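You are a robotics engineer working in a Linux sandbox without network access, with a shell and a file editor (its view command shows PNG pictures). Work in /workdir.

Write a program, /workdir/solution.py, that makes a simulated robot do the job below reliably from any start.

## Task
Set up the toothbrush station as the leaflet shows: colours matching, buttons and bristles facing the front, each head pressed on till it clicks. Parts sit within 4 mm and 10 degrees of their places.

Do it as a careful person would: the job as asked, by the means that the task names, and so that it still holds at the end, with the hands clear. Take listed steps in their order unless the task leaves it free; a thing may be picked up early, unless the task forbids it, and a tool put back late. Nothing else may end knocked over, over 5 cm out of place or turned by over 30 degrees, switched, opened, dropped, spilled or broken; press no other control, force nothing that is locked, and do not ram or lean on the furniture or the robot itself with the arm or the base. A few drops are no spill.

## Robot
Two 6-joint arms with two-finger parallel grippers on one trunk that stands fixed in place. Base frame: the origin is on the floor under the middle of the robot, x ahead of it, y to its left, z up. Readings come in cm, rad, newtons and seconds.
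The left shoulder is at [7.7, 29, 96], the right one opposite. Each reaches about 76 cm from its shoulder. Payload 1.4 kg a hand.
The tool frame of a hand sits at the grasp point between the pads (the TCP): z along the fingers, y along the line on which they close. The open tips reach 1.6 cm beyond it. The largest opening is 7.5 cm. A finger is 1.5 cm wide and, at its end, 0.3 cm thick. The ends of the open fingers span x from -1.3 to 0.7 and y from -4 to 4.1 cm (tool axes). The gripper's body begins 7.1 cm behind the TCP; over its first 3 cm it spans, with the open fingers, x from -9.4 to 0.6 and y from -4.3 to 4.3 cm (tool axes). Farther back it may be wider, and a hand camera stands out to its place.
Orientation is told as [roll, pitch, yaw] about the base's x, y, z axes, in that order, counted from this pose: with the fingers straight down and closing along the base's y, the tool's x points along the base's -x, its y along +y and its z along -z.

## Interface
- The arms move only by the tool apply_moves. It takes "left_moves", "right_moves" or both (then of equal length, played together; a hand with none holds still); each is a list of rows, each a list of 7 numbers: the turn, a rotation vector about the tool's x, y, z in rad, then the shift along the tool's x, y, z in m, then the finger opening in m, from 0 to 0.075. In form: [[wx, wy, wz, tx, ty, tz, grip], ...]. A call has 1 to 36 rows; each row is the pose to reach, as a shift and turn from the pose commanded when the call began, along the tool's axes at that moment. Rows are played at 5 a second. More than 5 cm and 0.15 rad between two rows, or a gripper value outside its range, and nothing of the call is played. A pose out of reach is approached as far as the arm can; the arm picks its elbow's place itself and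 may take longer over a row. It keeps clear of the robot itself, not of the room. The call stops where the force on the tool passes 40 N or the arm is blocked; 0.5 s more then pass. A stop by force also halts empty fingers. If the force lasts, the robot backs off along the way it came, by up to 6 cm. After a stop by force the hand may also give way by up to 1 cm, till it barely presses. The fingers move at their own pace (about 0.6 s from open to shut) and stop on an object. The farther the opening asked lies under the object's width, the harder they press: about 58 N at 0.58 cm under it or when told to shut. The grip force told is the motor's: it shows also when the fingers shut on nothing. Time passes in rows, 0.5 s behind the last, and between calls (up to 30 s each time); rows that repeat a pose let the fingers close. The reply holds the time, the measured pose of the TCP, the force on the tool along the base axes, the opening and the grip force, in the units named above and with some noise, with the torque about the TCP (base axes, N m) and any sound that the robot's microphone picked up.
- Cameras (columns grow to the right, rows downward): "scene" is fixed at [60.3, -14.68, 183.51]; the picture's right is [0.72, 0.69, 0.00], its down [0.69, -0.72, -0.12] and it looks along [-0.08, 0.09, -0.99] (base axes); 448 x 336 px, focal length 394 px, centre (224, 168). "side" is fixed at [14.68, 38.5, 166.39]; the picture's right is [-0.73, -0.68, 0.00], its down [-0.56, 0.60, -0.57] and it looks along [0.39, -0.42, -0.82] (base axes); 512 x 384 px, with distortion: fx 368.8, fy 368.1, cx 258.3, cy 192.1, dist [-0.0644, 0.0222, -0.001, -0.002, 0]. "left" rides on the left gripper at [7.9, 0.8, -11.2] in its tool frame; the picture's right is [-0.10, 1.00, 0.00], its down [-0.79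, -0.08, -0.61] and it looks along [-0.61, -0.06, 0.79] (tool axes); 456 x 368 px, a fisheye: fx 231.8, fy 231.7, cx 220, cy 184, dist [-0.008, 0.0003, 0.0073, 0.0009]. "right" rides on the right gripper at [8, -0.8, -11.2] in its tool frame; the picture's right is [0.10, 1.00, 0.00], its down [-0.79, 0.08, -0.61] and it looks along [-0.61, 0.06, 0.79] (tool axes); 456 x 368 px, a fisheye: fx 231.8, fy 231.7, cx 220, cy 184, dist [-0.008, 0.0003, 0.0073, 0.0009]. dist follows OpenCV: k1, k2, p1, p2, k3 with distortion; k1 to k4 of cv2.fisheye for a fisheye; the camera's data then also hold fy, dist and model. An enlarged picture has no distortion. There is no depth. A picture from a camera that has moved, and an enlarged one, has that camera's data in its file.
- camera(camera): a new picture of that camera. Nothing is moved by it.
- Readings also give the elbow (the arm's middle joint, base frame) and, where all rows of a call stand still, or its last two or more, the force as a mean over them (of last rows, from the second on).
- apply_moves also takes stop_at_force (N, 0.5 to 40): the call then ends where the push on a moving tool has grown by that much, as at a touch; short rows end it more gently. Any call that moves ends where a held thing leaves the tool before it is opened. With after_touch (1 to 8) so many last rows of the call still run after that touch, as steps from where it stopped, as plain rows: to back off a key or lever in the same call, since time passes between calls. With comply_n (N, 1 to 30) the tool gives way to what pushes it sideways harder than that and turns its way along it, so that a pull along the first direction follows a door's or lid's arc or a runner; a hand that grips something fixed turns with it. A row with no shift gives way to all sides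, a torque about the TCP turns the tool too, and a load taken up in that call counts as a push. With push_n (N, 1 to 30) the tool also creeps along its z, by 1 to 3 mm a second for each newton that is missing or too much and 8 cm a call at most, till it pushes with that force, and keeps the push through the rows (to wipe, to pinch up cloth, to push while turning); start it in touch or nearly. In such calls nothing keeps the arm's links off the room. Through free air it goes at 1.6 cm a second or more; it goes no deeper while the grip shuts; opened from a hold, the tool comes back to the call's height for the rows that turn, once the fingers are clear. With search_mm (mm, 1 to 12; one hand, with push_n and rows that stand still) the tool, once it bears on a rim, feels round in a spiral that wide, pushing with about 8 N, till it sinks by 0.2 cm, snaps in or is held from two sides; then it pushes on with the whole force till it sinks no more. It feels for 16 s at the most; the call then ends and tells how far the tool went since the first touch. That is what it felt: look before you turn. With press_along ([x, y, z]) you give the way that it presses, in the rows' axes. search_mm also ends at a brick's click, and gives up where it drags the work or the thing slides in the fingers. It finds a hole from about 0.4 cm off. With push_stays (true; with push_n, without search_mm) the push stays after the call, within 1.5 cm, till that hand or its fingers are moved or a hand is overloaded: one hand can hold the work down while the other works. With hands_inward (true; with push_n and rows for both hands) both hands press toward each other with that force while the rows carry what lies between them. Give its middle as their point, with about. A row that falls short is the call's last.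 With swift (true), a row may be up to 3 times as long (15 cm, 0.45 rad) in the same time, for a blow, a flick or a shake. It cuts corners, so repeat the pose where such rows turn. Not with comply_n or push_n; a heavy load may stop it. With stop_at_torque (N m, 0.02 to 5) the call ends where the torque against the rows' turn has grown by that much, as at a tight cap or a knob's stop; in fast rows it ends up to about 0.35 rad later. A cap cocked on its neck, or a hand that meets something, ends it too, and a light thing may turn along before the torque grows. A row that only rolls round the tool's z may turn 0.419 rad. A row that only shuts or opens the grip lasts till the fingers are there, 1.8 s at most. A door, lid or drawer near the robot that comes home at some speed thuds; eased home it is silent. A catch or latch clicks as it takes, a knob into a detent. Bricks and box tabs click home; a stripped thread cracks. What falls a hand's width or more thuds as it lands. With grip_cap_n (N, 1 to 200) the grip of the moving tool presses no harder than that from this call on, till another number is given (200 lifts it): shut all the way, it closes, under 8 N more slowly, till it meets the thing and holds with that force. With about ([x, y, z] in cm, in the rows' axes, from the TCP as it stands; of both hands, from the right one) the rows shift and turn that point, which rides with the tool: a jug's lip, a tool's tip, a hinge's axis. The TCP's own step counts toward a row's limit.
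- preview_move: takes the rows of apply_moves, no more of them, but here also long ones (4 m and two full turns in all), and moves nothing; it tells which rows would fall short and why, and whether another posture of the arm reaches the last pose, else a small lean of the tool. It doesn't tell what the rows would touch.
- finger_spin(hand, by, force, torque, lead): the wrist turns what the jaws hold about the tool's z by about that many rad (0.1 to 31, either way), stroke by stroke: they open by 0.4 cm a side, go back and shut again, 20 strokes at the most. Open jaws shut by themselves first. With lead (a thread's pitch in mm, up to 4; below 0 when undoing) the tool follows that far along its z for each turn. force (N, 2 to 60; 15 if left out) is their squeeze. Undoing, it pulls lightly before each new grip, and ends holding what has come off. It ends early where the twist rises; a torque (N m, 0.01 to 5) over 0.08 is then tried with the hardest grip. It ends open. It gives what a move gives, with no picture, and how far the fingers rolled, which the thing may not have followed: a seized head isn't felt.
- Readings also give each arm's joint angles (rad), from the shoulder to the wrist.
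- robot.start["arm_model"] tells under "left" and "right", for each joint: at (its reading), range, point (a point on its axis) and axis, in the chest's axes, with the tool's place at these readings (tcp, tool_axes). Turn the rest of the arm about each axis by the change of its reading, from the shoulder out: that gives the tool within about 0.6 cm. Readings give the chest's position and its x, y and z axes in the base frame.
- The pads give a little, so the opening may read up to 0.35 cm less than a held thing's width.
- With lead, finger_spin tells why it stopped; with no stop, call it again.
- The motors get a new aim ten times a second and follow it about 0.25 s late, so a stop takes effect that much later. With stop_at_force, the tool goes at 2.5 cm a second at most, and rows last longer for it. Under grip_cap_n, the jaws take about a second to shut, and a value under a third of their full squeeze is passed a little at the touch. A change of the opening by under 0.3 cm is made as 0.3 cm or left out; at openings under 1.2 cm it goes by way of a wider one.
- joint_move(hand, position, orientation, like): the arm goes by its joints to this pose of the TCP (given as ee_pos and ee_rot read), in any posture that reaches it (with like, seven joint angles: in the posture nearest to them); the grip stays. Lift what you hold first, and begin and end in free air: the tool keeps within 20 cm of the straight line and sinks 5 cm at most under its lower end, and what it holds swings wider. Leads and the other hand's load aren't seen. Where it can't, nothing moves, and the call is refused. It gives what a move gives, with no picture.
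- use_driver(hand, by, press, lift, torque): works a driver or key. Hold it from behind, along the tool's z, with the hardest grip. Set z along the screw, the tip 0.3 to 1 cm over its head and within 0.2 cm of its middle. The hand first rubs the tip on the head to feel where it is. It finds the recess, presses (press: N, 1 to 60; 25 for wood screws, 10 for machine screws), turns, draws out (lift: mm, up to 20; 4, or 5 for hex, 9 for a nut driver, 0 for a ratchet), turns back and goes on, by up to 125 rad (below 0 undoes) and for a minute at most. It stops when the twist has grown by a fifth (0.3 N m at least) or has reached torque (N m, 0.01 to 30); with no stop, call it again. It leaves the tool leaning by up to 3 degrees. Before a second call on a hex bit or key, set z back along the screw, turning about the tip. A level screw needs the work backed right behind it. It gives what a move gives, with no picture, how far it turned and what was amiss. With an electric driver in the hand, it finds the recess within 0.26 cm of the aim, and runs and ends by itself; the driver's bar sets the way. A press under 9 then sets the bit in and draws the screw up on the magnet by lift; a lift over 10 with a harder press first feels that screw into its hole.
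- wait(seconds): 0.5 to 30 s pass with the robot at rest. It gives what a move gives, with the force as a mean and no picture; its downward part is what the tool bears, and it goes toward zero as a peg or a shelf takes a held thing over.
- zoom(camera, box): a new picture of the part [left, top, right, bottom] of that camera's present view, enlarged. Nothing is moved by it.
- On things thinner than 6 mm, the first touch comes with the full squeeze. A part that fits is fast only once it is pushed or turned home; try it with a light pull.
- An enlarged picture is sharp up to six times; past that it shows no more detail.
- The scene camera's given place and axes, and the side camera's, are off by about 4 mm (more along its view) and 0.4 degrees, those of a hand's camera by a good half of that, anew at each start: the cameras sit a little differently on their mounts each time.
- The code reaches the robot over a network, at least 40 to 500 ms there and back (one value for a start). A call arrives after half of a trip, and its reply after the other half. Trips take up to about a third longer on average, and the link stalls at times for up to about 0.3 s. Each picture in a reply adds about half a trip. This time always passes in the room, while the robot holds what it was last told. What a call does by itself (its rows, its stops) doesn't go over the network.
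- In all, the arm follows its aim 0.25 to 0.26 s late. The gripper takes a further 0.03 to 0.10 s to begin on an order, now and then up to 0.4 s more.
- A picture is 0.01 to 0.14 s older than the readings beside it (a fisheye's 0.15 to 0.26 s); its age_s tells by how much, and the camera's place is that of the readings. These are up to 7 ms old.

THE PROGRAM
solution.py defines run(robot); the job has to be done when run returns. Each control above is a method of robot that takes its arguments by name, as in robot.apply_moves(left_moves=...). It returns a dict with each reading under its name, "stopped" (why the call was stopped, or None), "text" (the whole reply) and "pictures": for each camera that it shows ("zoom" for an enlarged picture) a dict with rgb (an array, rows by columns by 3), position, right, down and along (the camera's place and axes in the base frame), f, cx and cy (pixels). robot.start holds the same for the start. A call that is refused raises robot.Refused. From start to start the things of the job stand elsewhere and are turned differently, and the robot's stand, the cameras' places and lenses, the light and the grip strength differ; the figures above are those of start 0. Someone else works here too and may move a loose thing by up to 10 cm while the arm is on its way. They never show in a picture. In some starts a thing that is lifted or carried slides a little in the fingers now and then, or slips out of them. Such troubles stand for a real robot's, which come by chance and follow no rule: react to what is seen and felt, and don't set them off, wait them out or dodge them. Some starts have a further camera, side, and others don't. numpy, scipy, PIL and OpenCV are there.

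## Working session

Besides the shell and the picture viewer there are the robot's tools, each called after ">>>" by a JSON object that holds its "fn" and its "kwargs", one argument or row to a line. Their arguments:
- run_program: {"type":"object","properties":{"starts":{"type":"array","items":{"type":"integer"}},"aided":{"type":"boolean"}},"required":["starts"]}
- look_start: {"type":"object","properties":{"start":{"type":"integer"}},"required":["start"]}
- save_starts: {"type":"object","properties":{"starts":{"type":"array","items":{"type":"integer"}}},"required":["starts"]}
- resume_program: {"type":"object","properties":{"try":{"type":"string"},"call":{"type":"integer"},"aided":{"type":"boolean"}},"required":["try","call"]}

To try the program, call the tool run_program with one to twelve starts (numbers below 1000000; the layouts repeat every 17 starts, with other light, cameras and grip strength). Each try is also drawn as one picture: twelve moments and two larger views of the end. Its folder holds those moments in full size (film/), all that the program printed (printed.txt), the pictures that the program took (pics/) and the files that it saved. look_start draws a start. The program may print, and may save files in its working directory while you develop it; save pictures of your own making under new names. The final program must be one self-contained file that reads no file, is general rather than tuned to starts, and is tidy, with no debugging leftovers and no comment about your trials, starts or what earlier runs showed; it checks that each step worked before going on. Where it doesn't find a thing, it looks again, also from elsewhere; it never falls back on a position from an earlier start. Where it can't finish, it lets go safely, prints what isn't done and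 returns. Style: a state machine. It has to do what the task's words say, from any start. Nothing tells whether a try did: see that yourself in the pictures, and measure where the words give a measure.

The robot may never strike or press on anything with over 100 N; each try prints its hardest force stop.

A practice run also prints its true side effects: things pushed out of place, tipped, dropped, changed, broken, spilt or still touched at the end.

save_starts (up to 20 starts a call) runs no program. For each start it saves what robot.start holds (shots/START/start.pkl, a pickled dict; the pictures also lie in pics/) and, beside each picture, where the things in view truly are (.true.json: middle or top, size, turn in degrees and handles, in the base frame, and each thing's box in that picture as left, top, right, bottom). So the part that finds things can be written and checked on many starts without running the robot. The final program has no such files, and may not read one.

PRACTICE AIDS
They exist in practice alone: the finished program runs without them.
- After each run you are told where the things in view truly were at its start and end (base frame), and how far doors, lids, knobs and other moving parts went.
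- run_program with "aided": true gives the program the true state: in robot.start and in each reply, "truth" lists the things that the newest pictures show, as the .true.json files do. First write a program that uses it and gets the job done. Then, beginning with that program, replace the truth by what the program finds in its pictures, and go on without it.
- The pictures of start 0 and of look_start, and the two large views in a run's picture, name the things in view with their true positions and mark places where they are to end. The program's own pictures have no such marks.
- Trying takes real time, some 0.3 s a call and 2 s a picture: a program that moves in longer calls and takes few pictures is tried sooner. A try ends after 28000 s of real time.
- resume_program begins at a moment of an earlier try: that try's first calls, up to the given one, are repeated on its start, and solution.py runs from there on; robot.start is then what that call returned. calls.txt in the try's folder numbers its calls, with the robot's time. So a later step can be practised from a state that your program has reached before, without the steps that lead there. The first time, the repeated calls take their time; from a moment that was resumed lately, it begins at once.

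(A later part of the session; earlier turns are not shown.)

```bash
cd /workdir && cat src/p7*.py src/p8*.py
```

```text
# ----------------------------------------------------------------------- rig

# How far a thing may be from where it is thought to be: in the fingers, where it is only guessed,
# where it was seen to rest, and on its seat.
SLIP = spread([0.5, 0.03, 0.5], [2, 8, 2])
GUESS = spread(0.5, 7)
SLIDE = spread([0.5, 0.5, 0.05], [0.7, 0.7, 7])
RATTLE = spread([0.1, 0.1, 0.3], [0.5, 0.5, 8])


class Setback(Exception):
    """A step has not gone as planned."""


class Rig:
    """The robot's two arms and cameras, with the world as it is known."""

    def __init__(self, robot):
        self.robot = robot
        self.arms = {side: Arm(robot.start, side) for side in ("left", "right")}
        self.world = World(self.arms)
        self.planner = Planner(self.world)
        self.sounds, self.steady = "", True

    # ---- moving

    def send(self, arm, rows, **how):
        rows = np.c_[turn_of(rows.R), rows.p / 100, np.full(len(rows.p), arm.grip / 100)]
        try:
            reply = self.robot.apply_moves(**{arm.side + "_moves": rows.round(6).tolist()}, **how)
        except self.robot.Refused as refusal:
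            raise Setback("a move of the %s arm was refused: %s" % (arm.side, refusal)) from None
        self.note(reply)
        self.steady = False
        if reply["stopped"] or any("out of reach" in key for key in reply):
            arm.anchor()
            raise self.obstruction(arm, arm.q, reply["stopped"] or "a move was out of the %s arm's reach" % arm.side)

    def obstruction(self, arm, q, reason):
        """A setback at a posture, which is shunned from now on unless a held part may be to blame."""
        if not self.planner.load(arm):
            self.planner.obstructed[arm.side].append(q)
        return Setback(reason)

    def note(self, reply):
        for arm in self.arms.values():
            self.world.arm_moved(arm, arm.read(reply))
        self.sounds += str(reply.get("heard", ""))

    def play(self, arm, postures, free=True, **how):
        """Moves through joint postures, one a row, leading each joint by what friction and strain
        hold it back. What a free move falls short by is made up for in the next ones."""
        aims, before = [], arm.q
        for step in np.diff(np.vstack([arm.q, postures]), axis=0):
            arm.trend = np.clip(arm.trend + step / STIR, -1, 1)
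            aims.append(arm.trend * FRICTION_LAG - arm.strain * SERVO_GIVE + arm.bias)
        aims = postures + np.array(aims)
        rows = arm.chain(arm.told)[0].inverse() @ arm.chain(aims)[0]
        self.send(arm, Pose.join([line(Pose(), rows[0], 2.8), rows[1:]]), **how)
        arm.told, short = aims[-1], postures[-1] - arm.q
        if free and abs(short).max() > 0.08:
            self.play(arm, np.tile(arm.q, (2, 1)), free=False)
            raise self.obstruction(arm, arm.q, "the %s arm did not get where it was sent" % arm.side)
        if free:
            arm.bias += short * (0.4 + 0.5 * ramp(norm(arm.q - before), 0.05, 0.5))

    def stay(self, arm, rows=2, **how):
        self.send(arm, Pose(np.zeros((rows, 3))), **how)

    def set_grip(self, arm, opening, force=200):
        arm.grip = opening
        self.stay(arm, grip_cap_n=force)

    def follow(self, arm, corners, pace=3.5, **how):
        """Goes by straight lines in joint space through postures, at up to pace cm a row."""
        path = between(np.vstack([arm.q, corners]), 0.02)
        tools = arm.chain(path)[0]
        steps = tools[:-1].to(tools[1:])
        size = np.maximum(norm(steps[:, :3]) / pace, norm(steps[:, 3:]) / min(0.11, 0.04 * pace))
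        way = np.r_[0, np.cumsum(size + 1e-9)]
        count = int(way[-1]) + 2
        marks = np.r_[(np.arange(1, count) - 0.5) / (count - 1), 1, 1] * way[-1]
        postures = np.array([np.interp(marks, way, joint) for joint in path.T]).T
        for rows in np.array_split(postures, len(postures) // 32 + 1):
            self.play(arm, rows, **how)

    def glide(self, arm, hand, pace=1.0, **how):
        """Moves the hand on a straight line to a pose."""
        self.follow(arm, arm.joints_for(line(arm.hand(), hand, 1.0)), pace, **how)

    def settle(self, arm, hand, within, tries):
        """Closes the gap that friction leaves between the hand and a pose."""
        for _ in range(tries):
            miss = arm.hand().to(hand)
            if norm(miss[:3]) < within and norm(miss[3:]) < within / 8:
                break
            self.play(arm, np.tile(arm.joints_for(hand), (2, 1)))

    def travel(self, arm, q, grip=None):
        """Goes to a posture by a clear path, with the other arm out of the way if need be."""
        opening = max(arm.opening, grip or 0)
        route = self.planner.route(arm, q, opening)
        other = self.planner.other(arm)
        if route is None and not self.parked(other):
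            way = self.planner.route(other, self.planner.parking(other), other.opening)
            if way is not None:
                self.drive(other, way)
                route = self.planner.route(arm, q, opening)
        if route is None:
            self.planner.obstructed[arm.side].append(q)
            raise Setback("there is no clear path for the %s arm" % arm.side)
        arm.grip = arm.grip if grip is None else grip
        self.drive(arm, route)

    def drive(self, arm, route):
        """Follows a route. Where the empty hand meets something unknown, it backs off."""
        load, path = self.planner.load(arm), between(np.vstack([arm.q, route]), 0.02)
        try:
            self.follow(arm, route, 2.5 if load else 3.5)
        except Setback:
            if not load:
                self.follow(arm, path[max(norm(path - arm.q).argmin() - 8, 0)], 1.5)
            raise
        if load:
            self.world.loosen(load.name, spread([0.06, 0.01, 0.06], [0.2, 0.8, 0.2]))

    def parked(self, arm):
        return norm(arm.q - self.planner.parking(arm)) < 0.1

    def park(self, arm):
        if not self.parked(arm):
            self.travel(arm, self.planner.parking(arm))

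    # ---- looking

    def view(self, arm, points, distance, cost_of_way, but=(), lowest=0.0):
        """Brings a camera to where it sees these points. False if there is no such place."""
        for q in itertools.islice(self.planner.vantages(arm, points, distance, cost_of_way, but, lowest), 4):
            route = self.planner.route(arm, q, arm.opening)
            if route is not None:
                self.drive(arm, route)
                return True
        return False

    def look(self, arm, points):
        """An enlarged picture of these points from a hand's camera, once the arms have come to rest."""
        if not self.steady:
            self.note(self.robot.wait(seconds=0.7))
            self.steady = True
        data = self.robot.zoom(camera=arm.side, box=arm.window(points))["pictures"]["zoom"]
        picture = Picture(data, arm.gains)
        q = arm.solve(picture.eye @ arm.mount.inverse())
        self.world.arm_moved(arm, q - arm.q)
        arm.q, picture.eye = q, self.world.eye(arm)
        return picture

    def see(self, arm, names, margin=1.0, points=None, seek=True):
        """Pictures some things, or these points of them, and measures them. Returns their matches."""
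        world = self.world
        if points is None:
            points = np.vstack([world.pose(name).out(world.bodies[name].skin) for name in names])
        margin += min(2.5 * world.doubt(names[0], arm.side, points.mean(0)), 3)
        return self.measure(arm, self.look(arm, star(points[:, None], margin).reshape(-1, 3)), names, seek)

    def freedom(self, body):
        if not body.loose:
            return SLIP if body.parent in self.arms else RATTLE
        return SLIDE + spread(0, [0, 0, 7], body.local.R) if body.sure else GUESS

    def measure(self, arm, picture, names, seek=True):
        """Refines all that a picture shows, and may seek the named things farther off. A part
        that is missing from it is no longer sure."""
        world, matches = self.world, {}
        bodies = [world.bodies["station"], world.bodies["board"]]
        for body in bodies + sorted(world.parts(), key=lambda part: part.name not in names):
            jump = self.freedom(body) if seek and body.name in names else None
            matches[body.name] = world.measure(picture, arm, body.name, jump)
            if matches[body.name].absent and body.kind in LENGTH and not world.carried(body.name):
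                body.sure = False
        return [matches[name] for name in names]

# ------------------------------------------------------------------ scouting

# Views that take in the table: the point looked at (from the station, y toward the arm's own
# side) and the way the camera looks.
ROUND = [((0, 8), (0.6, -0.3, -0.7)), ((0, 24), (0.3, 0.1, -0.9)), ((0, 16), (0.4, -0.7, -0.6)),
         ((-12, 22), (0.2, -0.3, -0.9)), ((6, 24), (0.8, 0.2, -0.6))]
HEADROOM = 12.0
VOXEL = 0.6


class Scout(Rig):
    """Finds the station, the board, the leaflet and the parts."""

    def __init__(self, robot):
        super().__init__(robot)
        self.album, self.spots, self.mirages = [], None, {}
        self.rng = np.random.default_rng(0)
        lowest = min(arm.hand().p[2] for arm in self.arms.values())
        self.world.put(Body("table", "table", []), None, Pose((lowest - 15) * EZ), spread(0, 0))

    def level(self):
        return self.world.pose("table").p[2]

    def field(self, arm):
        """Points that span the useful part of a hand camera's view."""
        return self.world.eye(arm).out(np.transpose(combinations((-16, 16), (-15, 3), (15,))))

    def sight_fingers(self, arm):
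        """Learns how a camera sits on its hand from where it shows the fingers."""
        fingers = Body("fingers", "fingers", fingers_shape(arm.opening))
        picture = self.look(arm, arm.hand().out(np.transpose(combinations((-3, 1), (-5, 5), (-1, 2.5)))))
        self.world.put(fingers, arm.side, Pose(), spread(0.03, 0.1))
        match = self.world.measure(picture, arm, "fingers")
        self.world.forget("fingers")
        return match.clear

    # ---- the station

    def station_guesses(self, picture):
        """Poses and socket colours of the station: wherever three coloured rims lie in a row."""
        blobs = [[cv2.minAreaRect(outline)[:2] + (colour,) for outline in cv2.findContours(
            np.uint8(picture.match(colour) > 0.5), cv2.RETR_EXTERNAL, cv2.CHAIN_APPROX_NONE)[0]
            if len(outline) >= 20] for colour in COLOURS]
        eye = picture.eye.p
        for triple in itertools.product(*blobs):
            pixels, sizes, colours = zip(*triple)
            at = picture.on_level(pixels, eye[2] - 1)
            order = np.argsort(-at[:, 1])
            at = eye + (at[order] - eye) * norm(SOCKETS[0] - SOCKETS[2]) / max(norm(at[order[0]] - at[order[2]]), 1e-6)
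            widths = np.max(sizes, 1)[order] * picture.eye.into(at)[:, 2] / picture.f
            if norm(at[1] - at.mean(0)) < 0.5 and (abs(widths - 3.8) < 1.3).all():
                R = yawed(heading(at[0] - at[2]) - 90)
                yield Pose(at.mean(0) - R @ SOCKETS[1], R), [colours[k] for k in order]

    def sight_station(self, arm, picture):
        """Measures the station where it is expected, or else wherever the picture shows it."""
        world = self.world
        known = "station" in world.bodies
        if known and world.doubt("station", arm.side, world.middle("station")) < 0.8:
            if self.measure(arm, picture, ["station"])[0].ok:
                return True
        guesses = [(Body("station", "station", station_shape(colours), colours), pose)
                   for pose, colours in self.station_guesses(picture)][:6]
        former = world.bodies.pop("station") if known and not world.parts() else None
        matches = [world.match(picture, body, pose, spread(0.6, 4)) for body, pose in guesses]
        if former:
            world.bodies["station"] = former
        good = [k for k, match in enumerate(matches) if match.clear]
        if not good:
            return False
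        best = max(good, key=lambda k: matches[k].merit)
        if not known:
            self.set_up(*guesses[best])
        elif norm(matches[best].middle.p - world.middle("station")) > 1 + 4 * world.doubt(
                "station", arm.side, world.middle("station")):
            world.loosen("station", spread([8, 8, 0], [0, 0, 20]))
        world.absorb(picture, arm, "station", matches[best])
        self.measure(arm, picture, ["board"])
        return True

    def set_up(self, station, pose):
        """Begins the world with the station, and the board and the table under it."""
        world, rise = self.world, (STATION_HEIGHT + BOARD_HEIGHT) * EZ
        world.put(world.bodies["table"], None, Pose(pose.p * EZ - rise), spread([0, 0, 4], 0.03))
        world.put(station, "table", Pose(square_to(pose.p, EZ) + rise, pose.R),
                  spread([5, 5, 0.02], [0.05, 0.05, 8]))
        world.put(Body("board", "board", board_shape()), "station", Pose(-STATION_HEIGHT * EZ),
                  spread([1.5, 1.5, 0.01], [0.02, 0.02, 3]))
        world.hand_over("board", "table")
        station.sure = world.bodies["board"].sure = True
        self.planner.widen(pose.out([(0, side * (BOARD_HALF[1] + 4), 0) for side in (-1, 1)]))

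    def find_station(self):
        """Has each arm look over the table, from one high place after another, till it sees the station."""
        for arm in self.arms.values():
            self.park(self.planner.other(arm))
            for pitch, yaw, y in ((25, -10, 14), (40, -25, 22), (45, 0, 10), (30, 20, 16)):
                self.travel(arm, arm.solve(Pose([36, arm.sign * y, 104], aim(pitch, arm.sign * yaw))))
                if self.sight_fingers(arm) & self.sight_station(arm, self.look(arm, self.field(arm))):
                    break
        return "station" in self.world.bodies

    # ---- pictures of the table

    def photograph(self, arm, target, way, distance=32):
        """Adds a wide and a narrow picture of a place, taken looking this way, to the album."""
        other, way = self.planner.other(arm), unit(way)
        self.park(other)
        if self.view(arm, star(target, 1), distance, lambda ways: 3 * norm(ways - way), list(self.world.bodies),
                     self.level() + HEADROOM):
            for points in (self.field(arm), star(target, 15)):
                picture = self.look(arm, points)
                self.sight_station(arm, picture)
                uncovered = self.uncovered(picture, self.arms.values(), list(self.world.bodies))
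                self.album.append(Photo(picture, arm, uncovered))

    def go_round(self, jitter=0.0):
        """Fills the album with views of the whole table."""
        self.album = []
        for arm in reversed(self.arms.values()):
            for (x, y), way in ROUND:
                target = self.world.pose("station").out([x, arm.sign * y, -STATION_HEIGHT])
                self.photograph(arm, target + self.rng.normal(size=3) * (25, 25, 0) * jitter,
                                np.multiply(way, (1, arm.sign, 1)) + self.rng.normal(size=3) * jitter)

    def go_about(self, place, jitter):
        """Fills the album with views of one place."""
        self.album = []
        place = np.r_[place[:2], self.level()]
        for arm in sorted(self.arms.values(), key=lambda arm: arm.sign * place[1]):
            for way in ((0.3, -0.6, -0.8), (0.6, 0.3, -0.8)):
                self.photograph(arm, place, np.multiply(way, (1, arm.sign, 1)) + self.rng.normal(size=3) * jitter)

    def uncovered(self, picture, arms, but):
        """A mask of the pixels in which neither these arms nor known things hide the table."""
        u, v = np.meshgrid(*[(np.arange(76) + 0.5) * size / 76 - 0.5 for size in picture.size])
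        way = picture.rays(np.c_[u.ravel(), v.ravel()])
        ends = picture.eye.p + along((picture.eye.p[2] - self.level()) / np.maximum(-way[:, 2], 0.2), way)
        covered = self.world.hidden(ends, picture.eye.p, but, arms).reshape(u.shape)
        return cv2.resize(np.float32(~ndimage.binary_dilation(covered)), tuple(picture.size))

    def likeness(self, colour):
        """A function that tells how well points have this colour wherever the album shows them."""
        layers = []
        for photo in self.album:
            photo.eye = photo.arm.frames(photo.q)[0] @ photo.arm.eye_in_hand()
            shown = photo.uncovered * self.uncovered(photo, [], ["station", "board"])
            shown[[0, -1]] = shown[:, [0, -1]] = 0
            weight = shown * np.float32(np.sqrt(photo.f / 300))
            layers.append((photo, np.dstack([weight * photo.maps[colour] / 255, weight])))

        def judge(points):
            flat = points.reshape(-1, 3)
            rows = np.float32(np.pad(flat, ((0, -len(flat) % 500), (0, 0)))).reshape(-1, 500, 3)
            total = sum(photo.sample(layer, photo.quick_pixels(rows)) for photo, layer in layers)
            return (total[..., 0] / (total[..., 1] + 0.5)).ravel()[:len(flat)].reshape(points.shape[:-1])
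        return judge

    # ---- the room

    def map_table(self):
        """Finds the leaflet, the spots where a part can be put down, and how wide the table is."""
        world, wood, board = self.world, self.likeness("wood"), self.world.pose("board")
        x, y, yaw = combinations(np.arange(11, 36, 0.7), np.arange(-35, 36, 1.0), np.arange(-30, 31, 2.0))
        tried = board @ Pose(np.c_[x, y, 0 * x - BOARD_HEIGHT], yawed(yaw))
        before = [(-0.8, y, 0) for y in range(-20, 21, 8)] + [(1.5, y, 0) for y in (-22.5, 22.5)]
        behind = [(0.8, y, 0) for y in range(-20, 21, 8)] + [(1.5, y, 0) for y in (-20, 20)]
        score = wood(tried.out(before)).mean(1) - wood(tried.out(behind)).mean(1)
        if score.max() > 0.4:
            pose = world.pose("table").inverse() @ tried[score.argmax()] @ Pose(R=LEAFLET_LEAN)
            world.put(Body("leaflet", "leaflet", leaflet_shape()), "table", pose, spread(0, 0))
        x, y = np.meshgrid(np.arange(-40, 15, 1.5), np.arange(-60, 61, 1.5))
        on_board = (abs(x) < BOARD_HALF[0]) & (abs(y) < BOARD_HALF[1])
        by_board = (abs(x) < BOARD_HALF[0] + 2) & (abs(y) < BOARD_HALF[1] + 2)
        points = board.out(np.dstack([x, y, np.where(on_board, 0, -BOARD_HEIGHT)]))
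        firm = ndimage.binary_fill_holes(by_board | (wood(points) > 0.3))
        self.spots = board.into(points[ndimage.binary_erosion(firm, np.ones((11, 11))) | on_board])
        self.planner.widen(points[ndimage.binary_erosion(firm, np.ones((7, 9))) | on_board])

    def free_spots(self):
        return self.world.pose("board").out(self.spots)

    # ---- parts

    def spot(self, body):
        """Puts a part where the album shows it best, as a guess. False if it shows it nowhere."""
        world, judge = self.world, self.likeness("cream" if body.colour == "pale" else body.colour)
        right, left = self.planner.sides
        grid = np.stack(np.meshgrid(np.arange(17, 85, VOXEL), np.arange(right - 4, left + 4, VOXEL),
                                    self.level() + np.arange(0.5, 8, 0.9), indexing="ij"), -1)
        filled, span = judge(grid), int((WIDTH[body.kind] + 4) / VOXEL)
        lumps = np.maximum(filled - ndimage.uniform_filter(filled, (span, span, 1)) - 0.15, 0).ravel() ** 3
        if lumps.sum() == 0:
            return False
        seeds = grid.reshape(-1, 3)[self.rng.choice(len(lumps), 5000, p=lumps / lumps.sum())]
        fits = [self.fit_lump(body, judge, seeds, tilt) for tilt in (0, 90, None)]
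        rarity = {"ring": (0, 0.22, 0.22), "handle": (0, 0, 0.1)}.get(body.kind, (0, 0, 0.04))
        best = int(np.argmax(np.subtract([score for score, _ in fits], rarity)))
        score, pose = fits[best]
        if score < 0.18:
            return False
        pose, bearing = self.right_way_up(body, pose @ Pose(-body.middle)), heading(pose.axis)
        cov = spread(0.3, 0) + spread(0, [(3, 3, 8)[best], 3, 3], yawed(bearing + 90))
        cov += spread(0, [0, 0, 60 * (body.kind in FACED)], pose.R)
        body.sure = False
        world.put(body, "table", world.pose("table").inverse() @ pose, cov)
        return True

    def fit_lump(self, body, judge, seeds, tilt):
        """The pose of a part's middle, near one of the seeds and at this tilt (None: at any), in
        which its colour best fills it and ends with it. Returns the score and that pose."""
        inner, outer = (np.vstack(points) - body.middle for points in
                        zip(*[part.probes(body.colour) for part in body.shape if isinstance(part, Lathe)]))
        outer = outer[shape_distance(body, outer + body.middle) > 0.5]
        angles = self.rng.uniform(0, (360, 180, 360), seeds.shape)
        angles[:, 1] = angles[:, 1] if tilt is None else tilt
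        offsets = turned(self.attitude(angles), inner[self.rng.integers(len(inner), size=len(seeds))])
        state = np.c_[seeds - offsets, angles]
        for count, shift in ((150, 0.6), (80, 0.4), (40, 0.25), (20, 0.15), (1, 0)):
            poses = Pose(state[:, :3], self.attitude(state[:, 3:]))
            inside = poses.out(inner)
            score = judge(inside).mean(1) - 0.8 * judge(poses.out(outer)).mean(1)
            score -= 0.2 * ramp(inside[..., 2].min(1) - self.level(), 5.5, 7) + self.on_liner(poses.p)
            score -= (self.planner.room_gaps(inside[:, ::3], 0, ["board"]) < -0.3).mean(1)
            if tilt is None:
                upper = outer[::2, 2] * poses.axis[:, 2:] > 0
                support = np.where(upper, self.planner.room_gaps(poses.out(outer[::2]), 0), FAR).min(1)
                score -= 0.15 * ramp(support, 0.5, 2)
            for mirage in self.mirages.get(body.name, ()):
                score -= (norm(poses.p - mirage.p) < 2) * np.where(abs(poses.axis @ mirage.axis) > 0.93, 0.3, 0.06)
            best = np.argsort(-score)[:count]
            state = np.repeat(state[best], 12, 0)
            steps = self.rng.normal(size=state.shape) * shift * (1, 1, 1, 12, 12 * (tilt is None), 40)
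            steps[::12] = 0
            state += steps
        return score.max(), poses[best[0]]

    def on_liner(self, points):
        """Which points lie on a socket's liner, which has the colour of a handle and a ring."""
        apart = self.world.pose("station").into(points)[..., None, :] - np.array(SOCKETS)
        return ((norm(apart[..., :2]) < 2.2) & (apart[..., 2] < 1.2)).any(-1)

    @staticmethod
    def attitude(angles):
        """Rotations from (bearing, tilt, spin about the own axis), in degrees."""
        return yawed(angles[:, 0]) @ turn(along(np.radians(angles[:, 1]), EY)) @ yawed(angles[:, 2])

    def right_way_up(self, body, pose):
        """Of a part with two like ends, the top is the upper one; or, if it lies, the one away from the board."""
        away = np.sign(self.world.pose("board").into(pose.out(body.middle))[0]) * self.world.pose("board").R[:, 0]
        alike = body.kind in ("ring", "timer")
        return pose @ body.flip() if alike and pose.axis @ (EZ + 0.5 * away) < 0 else pose

    def examine(self, name, views=3):
        """Looks at a part closely, from several sides if need be. It is sure once it was seen
        clearly, and is known well enough to be taken or judged. Returns whether it was there."""
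        world, body = self.world, self.world.bodies[name]
        arms = sorted(self.arms.values(), key=lambda arm: -arm.sign * world.middle(name)[1])
        ways, seen, missed, body.lead = [], 0, 0, 0.0
        for arm in [arms[0]] + ([arms[0], arms[1]] * views)[:views - 1]:
            pose = world.pose(name)
            face = pose.R[:, 0] if body.kind in FACED else unit(EX - EZ)

            def cost_of_way(way):
                return (5 * (way[:, 2] + 0.95 - 0.25 * abs(pose.axis[2])) ** 2 - 0.5 * way @ face + (way @ pose.axis) ** 2
                        + sum(3 * ramp(angle_between(way, old), 60, 0) for old in ways))
            self.park(self.planner.other(arm))
            if not self.view(arm, pose.out(body.skin[::7]), 22, cost_of_way, [name, body.parent, "station", "board"],
                             self.level() + HEADROOM):
                continue
            ways.append(world.middle(name) - world.eye(arm).p)
            match, = self.see(arm, [name], 2.5)
            seen, missed = seen + (match.clear if body.loose else match.ok), missed + match.absent
            body.sure = seen > missed
            if self.known(body) if body.sure else missed > seen + (not body.loose):
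                break
        body.sure = seen > missed and self.plausible(body)
        return body.sure

    def plausible(self, body):
        """A loose part lies neither on a liner nor within another thing."""
        middle = self.world.middle(body.name)[None]
        return not body.loose or not (self.on_liner(middle) | (self.planner.room_gaps(middle, 0, [body.name]) < -0.2))[0]

    def known(self, body):
        doubts = self.world.turn_doubt(body.name)
        return (self.world.doubt(body.name, "station", self.world.middle(body.name)) < 0.25
                and doubts[:2].max() < 3 and (body.kind not in FACED or doubts[2] < 3) and not self.world.vague(body))
```

```bash
cd /workdir && cat src/p9*.py src/pa*.py
```

```text
# ------------------------------------------------------------------ handling

GRIP_FORCE = {"handle": 35, "ring": 12, "head": 200, "timer": 20, "beaker": 20}
PRESS_FORCE = 34
STEP = 0.2


class Worker(Scout):
    """Takes parts, fits them and lets them go."""

    def __init__(self, robot):
        super().__init__(robot)
        self.doubted = set()

    def take(self, arm, body, grasp):
        """Shuts the fingers on a part. grasp is the hand's pose in the part's axes."""
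        def hand(back=0.0):
            return self.world.pose(body.name) @ grasp @ Pose(-back * EZ)
        planned = hand()
        self.park(self.planner.other(arm))
        self.travel(arm, arm.joints_for(hand(BACK_OFF)), WIDTH[body.kind] + HOLDS[body.kind][3])
        self.confirm(arm, body)
        change = planned.to(hand())
        if norm(change[:3]) > 1.2 or norm(change[3:]) > 0.25:
            raise Setback("the %s has shifted" % body.name)
        self.glide(arm, hand(BACK_OFF - 1))
        self.glide(arm, hand(), stop_at_force=18)
        self.see(arm, [body.name], 1.5, seek=False)
        self.settle(arm, hand(), 0.08, 3)
        self.set_grip(arm, 0.0, GRIP_FORCE[body.kind])
        if not self.grips(arm, body):
            body.sure = False
            self.set_grip(arm, WIDTH[body.kind] + HOLDS[body.kind][3])
            raise Setback("the fingers did not shut on the %s" % body.name)
        self.attach(arm, body)

    def confirm(self, arm, body):
        """Checks that a part is still there. If it did not show from here before and was there
        all the same, it need not show now."""
        match, = self.see(arm, [body.name], 1.5)
        if body.name in self.doubted:
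            self.doubted.discard(body.name)
        elif not match.ok:
            body.sure = False
            self.doubted.add(body.name)
            raise Setback("the %s is not where it was" % body.name)

    @staticmethod
    def grips(arm, body):
        return -0.7 < arm.opening - WIDTH[body.kind] < 0.3

    def attach(self, arm, body):
        """The fingers have shut on a part: it rides with the hand, centred between them."""
        world = self.world
        world.hand_over(body.name, arm.side)
        body.sure = True
        world.loosen(body.name, spread([0.05, 0.3, 0.05], [2, 1.0, 2]) + spread(0, [0, 0, 3], body.local.R))
        ends = np.array([-1, 1]) * max(body.middle[2], 1.5)

        def model():
            points = body.local.out(body.middle + along(ends, EZ))
            A = np.zeros((2, len(world.cov)))
            A[:, world.slots[body.name]] = [lever(points.mean(0), point)[1] for point in points]
            return points[:, 1], A
        world.update(model, np.eye(2) / 0.03 ** 2, np.zeros(2))

    @staticmethod
    def holding(body, pose, height=0.0):
        """The hand's pose that has a held part this high above a pose."""
        return pose.shifted(height * EZ) @ body.local.inverse()

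    def offset(self, body, pose):
        return self.world.pose(body.name).p - pose.p

    def watch(self, arm, point, names):
        """Has the other hand's camera look at a point across this hand's line of sight."""
        sight = unit(square_to(point - self.world.eye(arm).p, EZ))
        return self.view(self.planner.other(arm), star(point, 0.7), 17,
                         lambda way: 2 * (way @ sight) ** 2 + 4 * (way[:, 2] + 0.55) ** 2, names)

    def nudge(self, arm, hand, **how):
        self.play(arm, np.tile(arm.joints_for(hand), (2, 1)), **how)

    def aim_down(self, arm, body, seat, mouth):
        """Brings a held part to just above the mouth over its seat. It comes from above each
        time, since the joints' friction is then the same and can be made up for."""
        for attempt in range(5):
            if attempt:
                self.nudge(arm, self.holding(body, seat, mouth + 5 * STEP), free=False)
            for height in mouth + STEP * np.arange(4, 0, -1):
                self.nudge(arm, self.holding(body, seat, height))
            if norm(self.offset(body, seat)[:2]) < 0.08 + 0.02 * attempt:
                break

    def lower(self, arm, body, seat, mouth, last):
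        """Lowers a held part until it bears on something or is at the height last above its seat,
        and steers it till it is past the mouth. Returns the height that it has come to."""
        height = reached = self.offset(body, seat)[2]
        while height > last and reached - height < 0.4:
            guided = reached < mouth - 0.3
            height = max(height - STEP * (1.5 if guided else 1), last)
            self.nudge(arm, self.holding(body, seat, height), free=False)
            reached = self.offset(body, seat)[2]
            if not guided and reached - height < STEP:
                arm.bias += 0.4 * (arm.joints_for(self.holding(body, seat, reached)) - arm.q)
        return reached

    def push(self, arm, body, seat, force):
        """Bears straight down on a held part with this force, and keeps it over its seat."""
        there = self.holding(body, seat, self.offset(body, seat)[2])
        arm.bias += 0.5 * (arm.joints_for(there) - arm.q)
        arm.bear(body.local.p, force * EZ)
        self.nudge(arm, there, free=False)

    def push_home(self, arm, body, seat):
        """Pushes a held part down ever harder till it clicks, then eases off."""
        unloaded, force = arm.bias.copy(), 0.0
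        for _ in range(24):
            if self.clicked() or arm.force[2] > PRESS_FORCE or self.offset(body, seat)[2] < -1.5:
                break
            force = min(force + (4 if force < 20 else 2.5), arm.force[2] + 8)
            self.push(arm, body, seat, force)
        for left in (0.75, 0.5, 0.25, 0, 0):
            arm.bias = unloaded + min(2 * left + 0.5, 1) * (arm.bias - unloaded)
            self.push(arm, body, seat, left * force)

    def clicked(self):
        return "snap" in self.sounds or "click" in self.sounds

    def let_go(self, arm, body, parent, pose, cov):
        """Opens the fingers, where the part will come to rest at this pose, and backs away."""
        self.nudge(arm, arm.hand(), free=False)
        self.set_grip(arm, WIDTH[body.kind] + RELEASE)
        self.world.put(body, parent, self.world.pose(parent).inverse() @ pose, cov)
        self.glide(arm, arm.hand() @ Pose(-BACK_OFF * EZ))

    def put_down(self, arm, body, stage):
        """Puts a held part down at a free pose on the table or the board."""
        world = self.world
        self.park(self.planner.other(arm))
        self.travel(arm, arm.joints_for(self.holding(body, stage, LIFT)))
        self.see(arm, [body.name], 4.0)
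        self.glide(arm, self.holding(body, stage, 0.9), 0.6)
        self.lower(arm, body, stage, 0.0, -0.5)
        rest = stage.shifted(square_to(self.offset(body, stage), EZ))
        rolls = spread(0, [0, 0, 20 * (stage.axis[2] < 0.5)], stage.R)
        self.let_go(arm, body, "table", rest, spread([0.4, 0.4, 0.05], [1, 1, 3]) + rolls)
        body.sure = False

    def withdraw(self, arm):
        """Takes the hand out of a tight place: upward with a part, else rather backward."""
        hand, load = arm.hand(), self.planner.load(arm)
        ways = [EZ] if load else [-hand.axis, unit(EZ - hand.axis), EZ]
        paths = [arm.joints_for(line(hand, hand.shifted(BACK_OFF * way), 1.0)) for way in ways]
        paths = [path for path in paths if arm.leeway(path).min() > 0]
        rooms = [min(self.planner.room(arm, path, arm.opening, passing=True).min(), 0.3) for path in paths]
        if paths and hand.p[2] < self.level() + 26:
            self.follow(arm, paths[int(np.argmax(rooms))], 0.7)

# ---------------------------------------------------------------------- task

HOVER = 1.3
RETRY_OFFSETS = [(0, 0, 0), (0, 0, 0), (0.15, 0, 0), (-0.15, 0, 0), (0, 0.15, 0), (0, -0.15, 0)]
MOST_TRIES, MOST_SEARCHES, MOST_SETBACKS = 10, 10, 40


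class State(enum.Enum):
    SURVEY = enum.auto()
    CHOOSE = enum.auto()
    SEARCH = enum.auto()
    PLAN = enum.auto()
    FETCH = enum.auto()
    STAGE = enum.auto()
    CARRY = enum.auto()
    ALIGN = enum.auto()
    INSERT = enum.auto()
    PRESS = enum.auto()
    RELEASE = enum.auto()
    REVIEW = enum.auto()
    RECOVER = enum.auto()
    FINISH = enum.auto()
    END = enum.auto()


class Job:
    """A part and its seat, a point in the axes of its base. The part is free of the base from the
    height clear above the seat, and is guided by it below the height mouth."""

    def __init__(self, name, kind, colour, base, seat, clear, mouth):
        self.part = Body(name, kind, PART_SHAPES[kind](colour), colour)
        self.name, self.kind, self.base, self.seat = name, kind, base, seat
        self.clear, self.mouth = clear, mouth
        self.turn_cost = np.where((YAWS == 0) | (kind not in FACED), 0,
                                  6 + 0.05 * abs(YAWS) if kind == "handle" else np.inf)
        self.tries = self.searches = self.snags = 0
        self.checked, self.last_seen = True, None


def leaflet_steps(socket_colours):
    """The jobs in the leaflet's order: handles, rings, heads, timer, beaker."""
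    def in_station(name, kind, colour, hole):
        return Job(name, kind, colour, "station", hole - WELL_DEPTH * EZ, WELL_DEPTH + 0.1, WELL_DEPTH + 0.1)

    def on_handle(kind, own_colour, colour, seat, mouth):
        return Job("%s for the %s handle" % (kind, colour), kind, own_colour, colour + " handle", seat * EZ,
                   SHAFT_TIP - seat, mouth - seat)
    return [[in_station(c + " handle", "handle", c, hole) for c, hole in zip(socket_colours, SOCKETS)],
            [on_handle("ring", c, c, SHOULDER, COLLAR_TOP) for c in socket_colours],
            [on_handle("head", "pale", c, COLLAR_TOP, SHAFT_TIP) for c in socket_colours],
            [in_station("timer", "timer", "purple", WELLS["timer"])],
            [in_station("beaker", "beaker", "blue", WELLS["beaker"])]]


class Task(Worker):
    """The state machine. Each state is a method that returns the next state; a setback in any
    of them leads to RECOVER."""

    def __init__(self, robot):
        super().__init__(robot)
        self.steps, self.jobs, self.reviewed = [], [], False
        self.job = self.arm = self.grasp = self.stopover = None
        self.yaw, self.cameras, self.misses, self.setbacks = 0, [], 0, 0

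    def run(self):
        state = State.SURVEY
        while state is not State.END:
            try:
                state = getattr(self, state.name.lower())()
            except Setback as setback:
                print("Setback:", setback)
                self.setbacks += 1
                state = State.RECOVER if self.setbacks < MOST_SETBACKS + 3 else State.END
        left = [job.name for job in self.jobs if not self.done(job)
                or (job.kind in FACED and abs(self.present_yaw(job)) > 10)] if self.jobs else ["everything"]
        print("Not done: " + ", ".join(left) if left else "The station is set up.")

    # ---- how things stand

    def goal(self, job, yaw=0.0):
        return Pose(self.world.pose(job.base).out(job.seat), self.world.pose("station").R @ yawed(yaw))

    def found(self, job):
        return job.name in self.world.bodies and job.part.sure

    def present_yaw(self, job):
        return heading(self.goal(job).R.T @ self.world.pose(job.name).R[:, 0])

    def misfit(self, job):
        """How far (cm) a part's foot is beside and above its seat, and its tilt (degrees)."""
        miss = self.goal(job).inverse() @ self.world.pose(job.name)
        return norm(miss.p[:2]), miss.p[2], angle_between(miss.axis, EZ)

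    def seated(self, job):
        if not self.found(job) or job.part.parent != job.base:
            return False
        beside, above, tilt = self.misfit(job)
        return np.hypot(beside, above) < 0.3 and tilt < 7

    def yaws(self, job):
        """The turns from the front of a handle and of the head that is clicked on it and turns with it."""
        heads = [other for other in self.jobs if other.kind == "head" and other.base == job.name]
        yaws = np.array([self.present_yaw(each) for each in [job] + list(filter(self.seated, heads))])
        return yaws[abs(yaws - yaws[0]) < 20]

    def done(self, job):
        if job.kind != "handle" or not self.seated(job):
            return self.seated(job)
        return abs(self.yaws(job)).max() < 6 or abs(self.yaws(job).mean()) < 2.5

    def engaged(self, job):
        """Whether a part is in its socket or on its shaft."""
        beside, above, tilt = self.misfit(job)
        return beside < 0.35 and above < job.mouth - 0.4 and tilt < 12

    def lose(self, job):
        job.last_seen = self.world.middle(job.name)
        self.world.forget(job.name)

    # ---- finding

    def survey(self):
        if not self.find_station():
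            return State.FINISH
        self.go_round()
        self.map_table()
        self.steps = leaflet_steps(self.world.bodies["station"].colour)
        self.jobs = sum(self.steps, [])
        for job in sorted(self.jobs, key=lambda job: -WIDTH[job.kind]):
            self.spot(job.part)
        return State.CHOOSE

    def choose(self):
        """What is in a hand comes first, then what is not found, then a look at earlier steps."""
        due = self.due()
        for self.arm in self.arms.values():
            load = self.planner.load(self.arm)
            if load:
                self.job = next(job for job in self.jobs if job.part is load)
                return State.CARRY if self.job in due and self.grips(self.arm, load) else State.STAGE
        lacking = [job for job in self.jobs if not (self.found(job) and self.plausible(job.part))]
        if lacking:
            self.job = min(lacking, key=lambda job: job.name not in self.world.bodies)
            return State.SEARCH
        for job in self.jobs:
            job.last_seen = self.world.middle(job.name)
            job.checked &= bool(due) or self.reviewed
        self.reviewed = not due
        self.job = next((job for job in self.jobs if not job.checked), None)
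        return State.REVIEW if self.job else State.PLAN if due else State.FINISH

    def due(self):
        """The open jobs of the first step that is not done."""
        for step in self.steps:
            if not all(self.done(job) for job in step):
                return [job for job in step if not self.done(job) and job.base in self.world.bodies]
        return []

    def search(self):
        """Makes sure of a part. If it is not where it seemed, looks at its seat and round about."""
        job, world = self.job, self.world
        if job.name in world.bodies:
            if self.examine(job.name):
                job.searches, job.checked = 0, True
                return State.CHOOSE
            self.dismiss(job)
        job.searches += 1
        if job.searches > MOST_SEARCHES:
            return State.FINISH
        if job.searches % 4 == 1 and job.base in world.bodies and job.last_seen is not None:
            if norm(job.last_seen - self.goal(job).p) < 14:
                job.part.sure = False
                world.put(job.part, job.base, world.pose(job.base).inverse() @ self.goal(job), RATTLE)
                return State.SEARCH
        if job.searches % 2 == 0 or not self.album:
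            if job.last_seen is not None and job.searches % 4 != 0:
                self.go_about(job.last_seen, 0.04 * job.searches)
            else:
                self.go_round(0.02 * job.searches)
        self.spot(job.part)
        return State.CHOOSE

    def dismiss(self, job):
        """Gives up the place where a part seemed to be."""
        self.mirages.setdefault(job.name, []).append(self.world.pose(job.name) @ Pose(job.part.middle))
        self.world.forget(job.name)

    def review(self):
        """Looks once more at a part that is in place."""
        self.examine(self.job.name)
        self.job.checked = True
        return State.CHOOSE

    # ---- moving a part

    def plan(self):
        """Chooses the next move: straight to a seat, by way of the table, or of a part in the way."""
        world, due = self.world, sorted(self.due(), key=lambda job: self.world.middle(job.name)[0] // 4)
        moves = []
        for job in due:
            move = self.planner.transfer(job.part, self.goal(job), job.turn_cost, self.free_spots(), job.clear + HOVER)
            moves += [(job, move)] if move else []
            if move and move[2] is None:
                break
        moves = moves or self.way_out(due[0])
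        if moves:
            self.job, (self.arm, self.grasp, self.stopover) = moves[-1]
            self.job.tries += 1
        if any(job.tries > MOST_TRIES or job.snags > MOST_TRIES for job in self.jobs):
            return State.FINISH
        return State.FETCH if moves else State.CHOOSE

    def way_out(self, job):
        """For a job with no move: by turns looks at its part again, clears the way, and seeks it elsewhere."""
        job.snags += 1
        if job.snags % 4 == 0:
            self.dismiss(job)
        job.part.sure = job.snags % 4 > 1
        return self.clearing_moves(job) if job.snags % 4 == 3 else []

    def clearing_moves(self, job):
        """A move that takes the nearest loose part out of the way of a job, as a list."""
        place, spots = self.world.middle(job.name), self.free_spots()
        loose = [other for other in self.jobs if other is not job and other.base == "station" and not self.done(other)]
        for other in sorted(loose, key=lambda other: norm(self.world.middle(other.name) - place)):
            if norm(self.world.middle(other.name) - place) < 20:
                move = self.planner.transfer(other.part, self.goal(other), other.turn_cost,
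                                             spots[norm(spots - place) > 22], other.clear + HOVER, aside=True)
                if move:
                    return [(other, move)]
        return []

    def fetch(self):
        """Takes a part. One that is in place already and needs only a push or a small turn stays there."""
        job, arm = self.job, self.arm
        self.album, self.mirages, self.misses, self.sounds = [], {}, 0, ""
        in_place = (self.stopover is None and job.part.parent == job.base and self.engaged(job)
                    and abs(self.present_yaw(job)) < 20)
        self.take(arm, job.part, self.grasp)
        if in_place:
            self.yaw, self.cameras = self.wanted_yaw(job), [arm]
            self.glide(arm, self.holding(job.part, self.goal(job, self.yaw), self.misfit(job)[1] + 0.1), 0.4)
            return State.INSERT
        self.glide(arm, arm.hand().shifted(LIFT * EZ), 0.7)
        self.see(arm, [job.name])
        if not self.grips(arm, job.part):
            raise Setback("the %s has slipped" % job.name)
        return State.CARRY if self.stopover is None else State.STAGE

    def wanted_yaw(self, job):
        """The turn at which to leave a part: if a head is askew on its handle, they share the error."""
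        yaws = self.yaws(job)
        return yaws[0] - yaws.mean() if job.kind in FACED else yaws[0]

    def stage(self):
        stopover, self.stopover = self.stopover, None
        if stopover is None:
            stopover = self.planner.resting_place(self.arm, self.job.part, self.free_spots())
        if stopover is None:
            raise Setback("there is no place for the %s" % self.job.name)
        self.put_down(self.arm, self.job.part, stopover)
        return State.CHOOSE

    def carry(self):
        """Brings the part above its seat, and the other hand's camera to watch."""
        job, arm = self.job, self.arm
        costs = job.turn_cost + self.planner.stance_cost(
            arm, job.part, self.holding(job.part, self.goal(job, YAWS)), WIDTH[job.kind] + RELEASE, job.clear + HOVER)
        if self.misses >= len(RETRY_OFFSETS) or not np.isfinite(costs).any():
            return State.STAGE
        self.yaw = YAWS[costs.argmin()] + self.wanted_yaw(job) * (job.kind in FACED)
        self.travel(arm, arm.joints_for(self.holding(job.part, self.goal(job, self.yaw), job.clear + HOVER)))
        watched = self.watch(arm, self.goal(job).p + (job.clear + 0.5) * EZ, [job.name, job.base])
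        self.cameras = [arm] + [self.planner.other(arm)] * watched
        return State.ALIGN

    def sight(self):
        """Measures the part and its base with the cameras at hand. Returns the part's matches."""
        job, world = self.job, self.world
        points = np.vstack([star(self.goal(job).p + job.mouth * EZ, 3), world.pose(job.name).out(job.part.skin)])
        return [self.see(arm, [job.name, job.base], 0.5, points)[0] for arm in self.cameras]

    def align(self):
        job, arm = self.job, self.arm
        for _ in range(4):
            before = self.holding(job.part, self.goal(job, self.yaw), job.clear + HOVER - 0.3)
            matches = self.sight()
            after = self.holding(job.part, self.goal(job, self.yaw), job.clear + HOVER - 0.3)
            if not self.grips(arm, job.part) or job.base not in self.world.bodies:
                raise Setback("the %s has slipped" % job.name)
            steady = norm(before.to(after)[:3]) < 0.15 and norm(arm.hand().to(after)[:3]) < 0.4
            if steady and any(match.ok for match in matches):
                return State.INSERT
            self.glide(arm, after, 0.5)
        self.misses += 1
        return State.INSERT if any(match.ok for match in matches) else State.CARRY

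    def insert(self):
        job, arm = self.job, self.arm
        seat = self.goal(job, self.yaw).shifted(RETRY_OFFSETS[self.misses % len(RETRY_OFFSETS)])
        if not self.engaged(job):
            if job.clear > job.mouth:
                self.glide(arm, self.holding(job.part, seat, job.mouth + 1.0), 0.4)
            self.aim_down(arm, job.part, seat, job.mouth)
        height = self.lower(arm, job.part, seat, job.mouth, -0.1)
        if job.kind == "head" and height < job.mouth - 0.4:
            return State.PRESS
        if height < 0.5:
            return State.RELEASE
        self.misses += 1
        self.glide(arm, self.holding(job.part, seat, job.clear + HOVER), 0.4)
        self.unsettle(job.base)
        return State.ALIGN if self.misses < len(RETRY_OFFSETS) else State.STAGE

    def unsettle(self, base):
        """A handle that was touched may have moved in its socket."""
        for job in self.jobs:
            if job.name == base:
                job.checked = False
                self.world.loosen(base, spread([0.06, 0.06, 0], [0.2, 0.2, 1.5]))

    def press(self):
        self.push_home(self.arm, self.job.part, self.goal(self.job))
        return State.RELEASE

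    def release(self):
        """Lets the part go on its seat, and looks how it sits. A head that has not clicked sits higher."""
        job, part = self.job, self.job.part
        proud = job.kind == "head" and not self.clicked()
        rest = self.goal(job, self.present_yaw(job)).shifted(0.7 * proud * EZ)
        play = 0.08 if job.base == "station" else 0.03
        self.let_go(self.arm, part, job.base, rest, spread([play, play, 0.06 + 0.3 * proud], [0.5, 0.5, 2.5]))
        self.unsettle(job.base)
        part.sure = any(match.ok for match in self.sight()) and part.sure
        return State.CHOOSE

    # ---- ending

    def recover(self):
        """Sees what the hands still hold, and takes them clear."""
        self.stopover = None
        for arm in self.arms.values():
            self.stay(arm, 4)
            load = self.planner.load(arm)
            if load and arm.opening < 0.3:
                self.lose(next(job for job in self.jobs if job.part is load))
            if "station" in self.world.bodies:
                self.withdraw(arm)
            if arm.opening < 0.3:
                self.set_grip(arm, 2.0)
        return State.FINISH if self.setbacks >= MOST_SETBACKS else State.CHOOSE if self.jobs else State.SURVEY

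    def finish(self):
        """Puts down what is still held, and takes the hands away."""
        for arm in self.arms.values():
            load = self.planner.load(arm)
            place = load and self.planner.resting_place(arm, load, self.free_spots())
            if place:
                self.put_down(arm, load, place)
            self.park(arm)
        return State.END


def run(robot):
    Task(robot).run()
```

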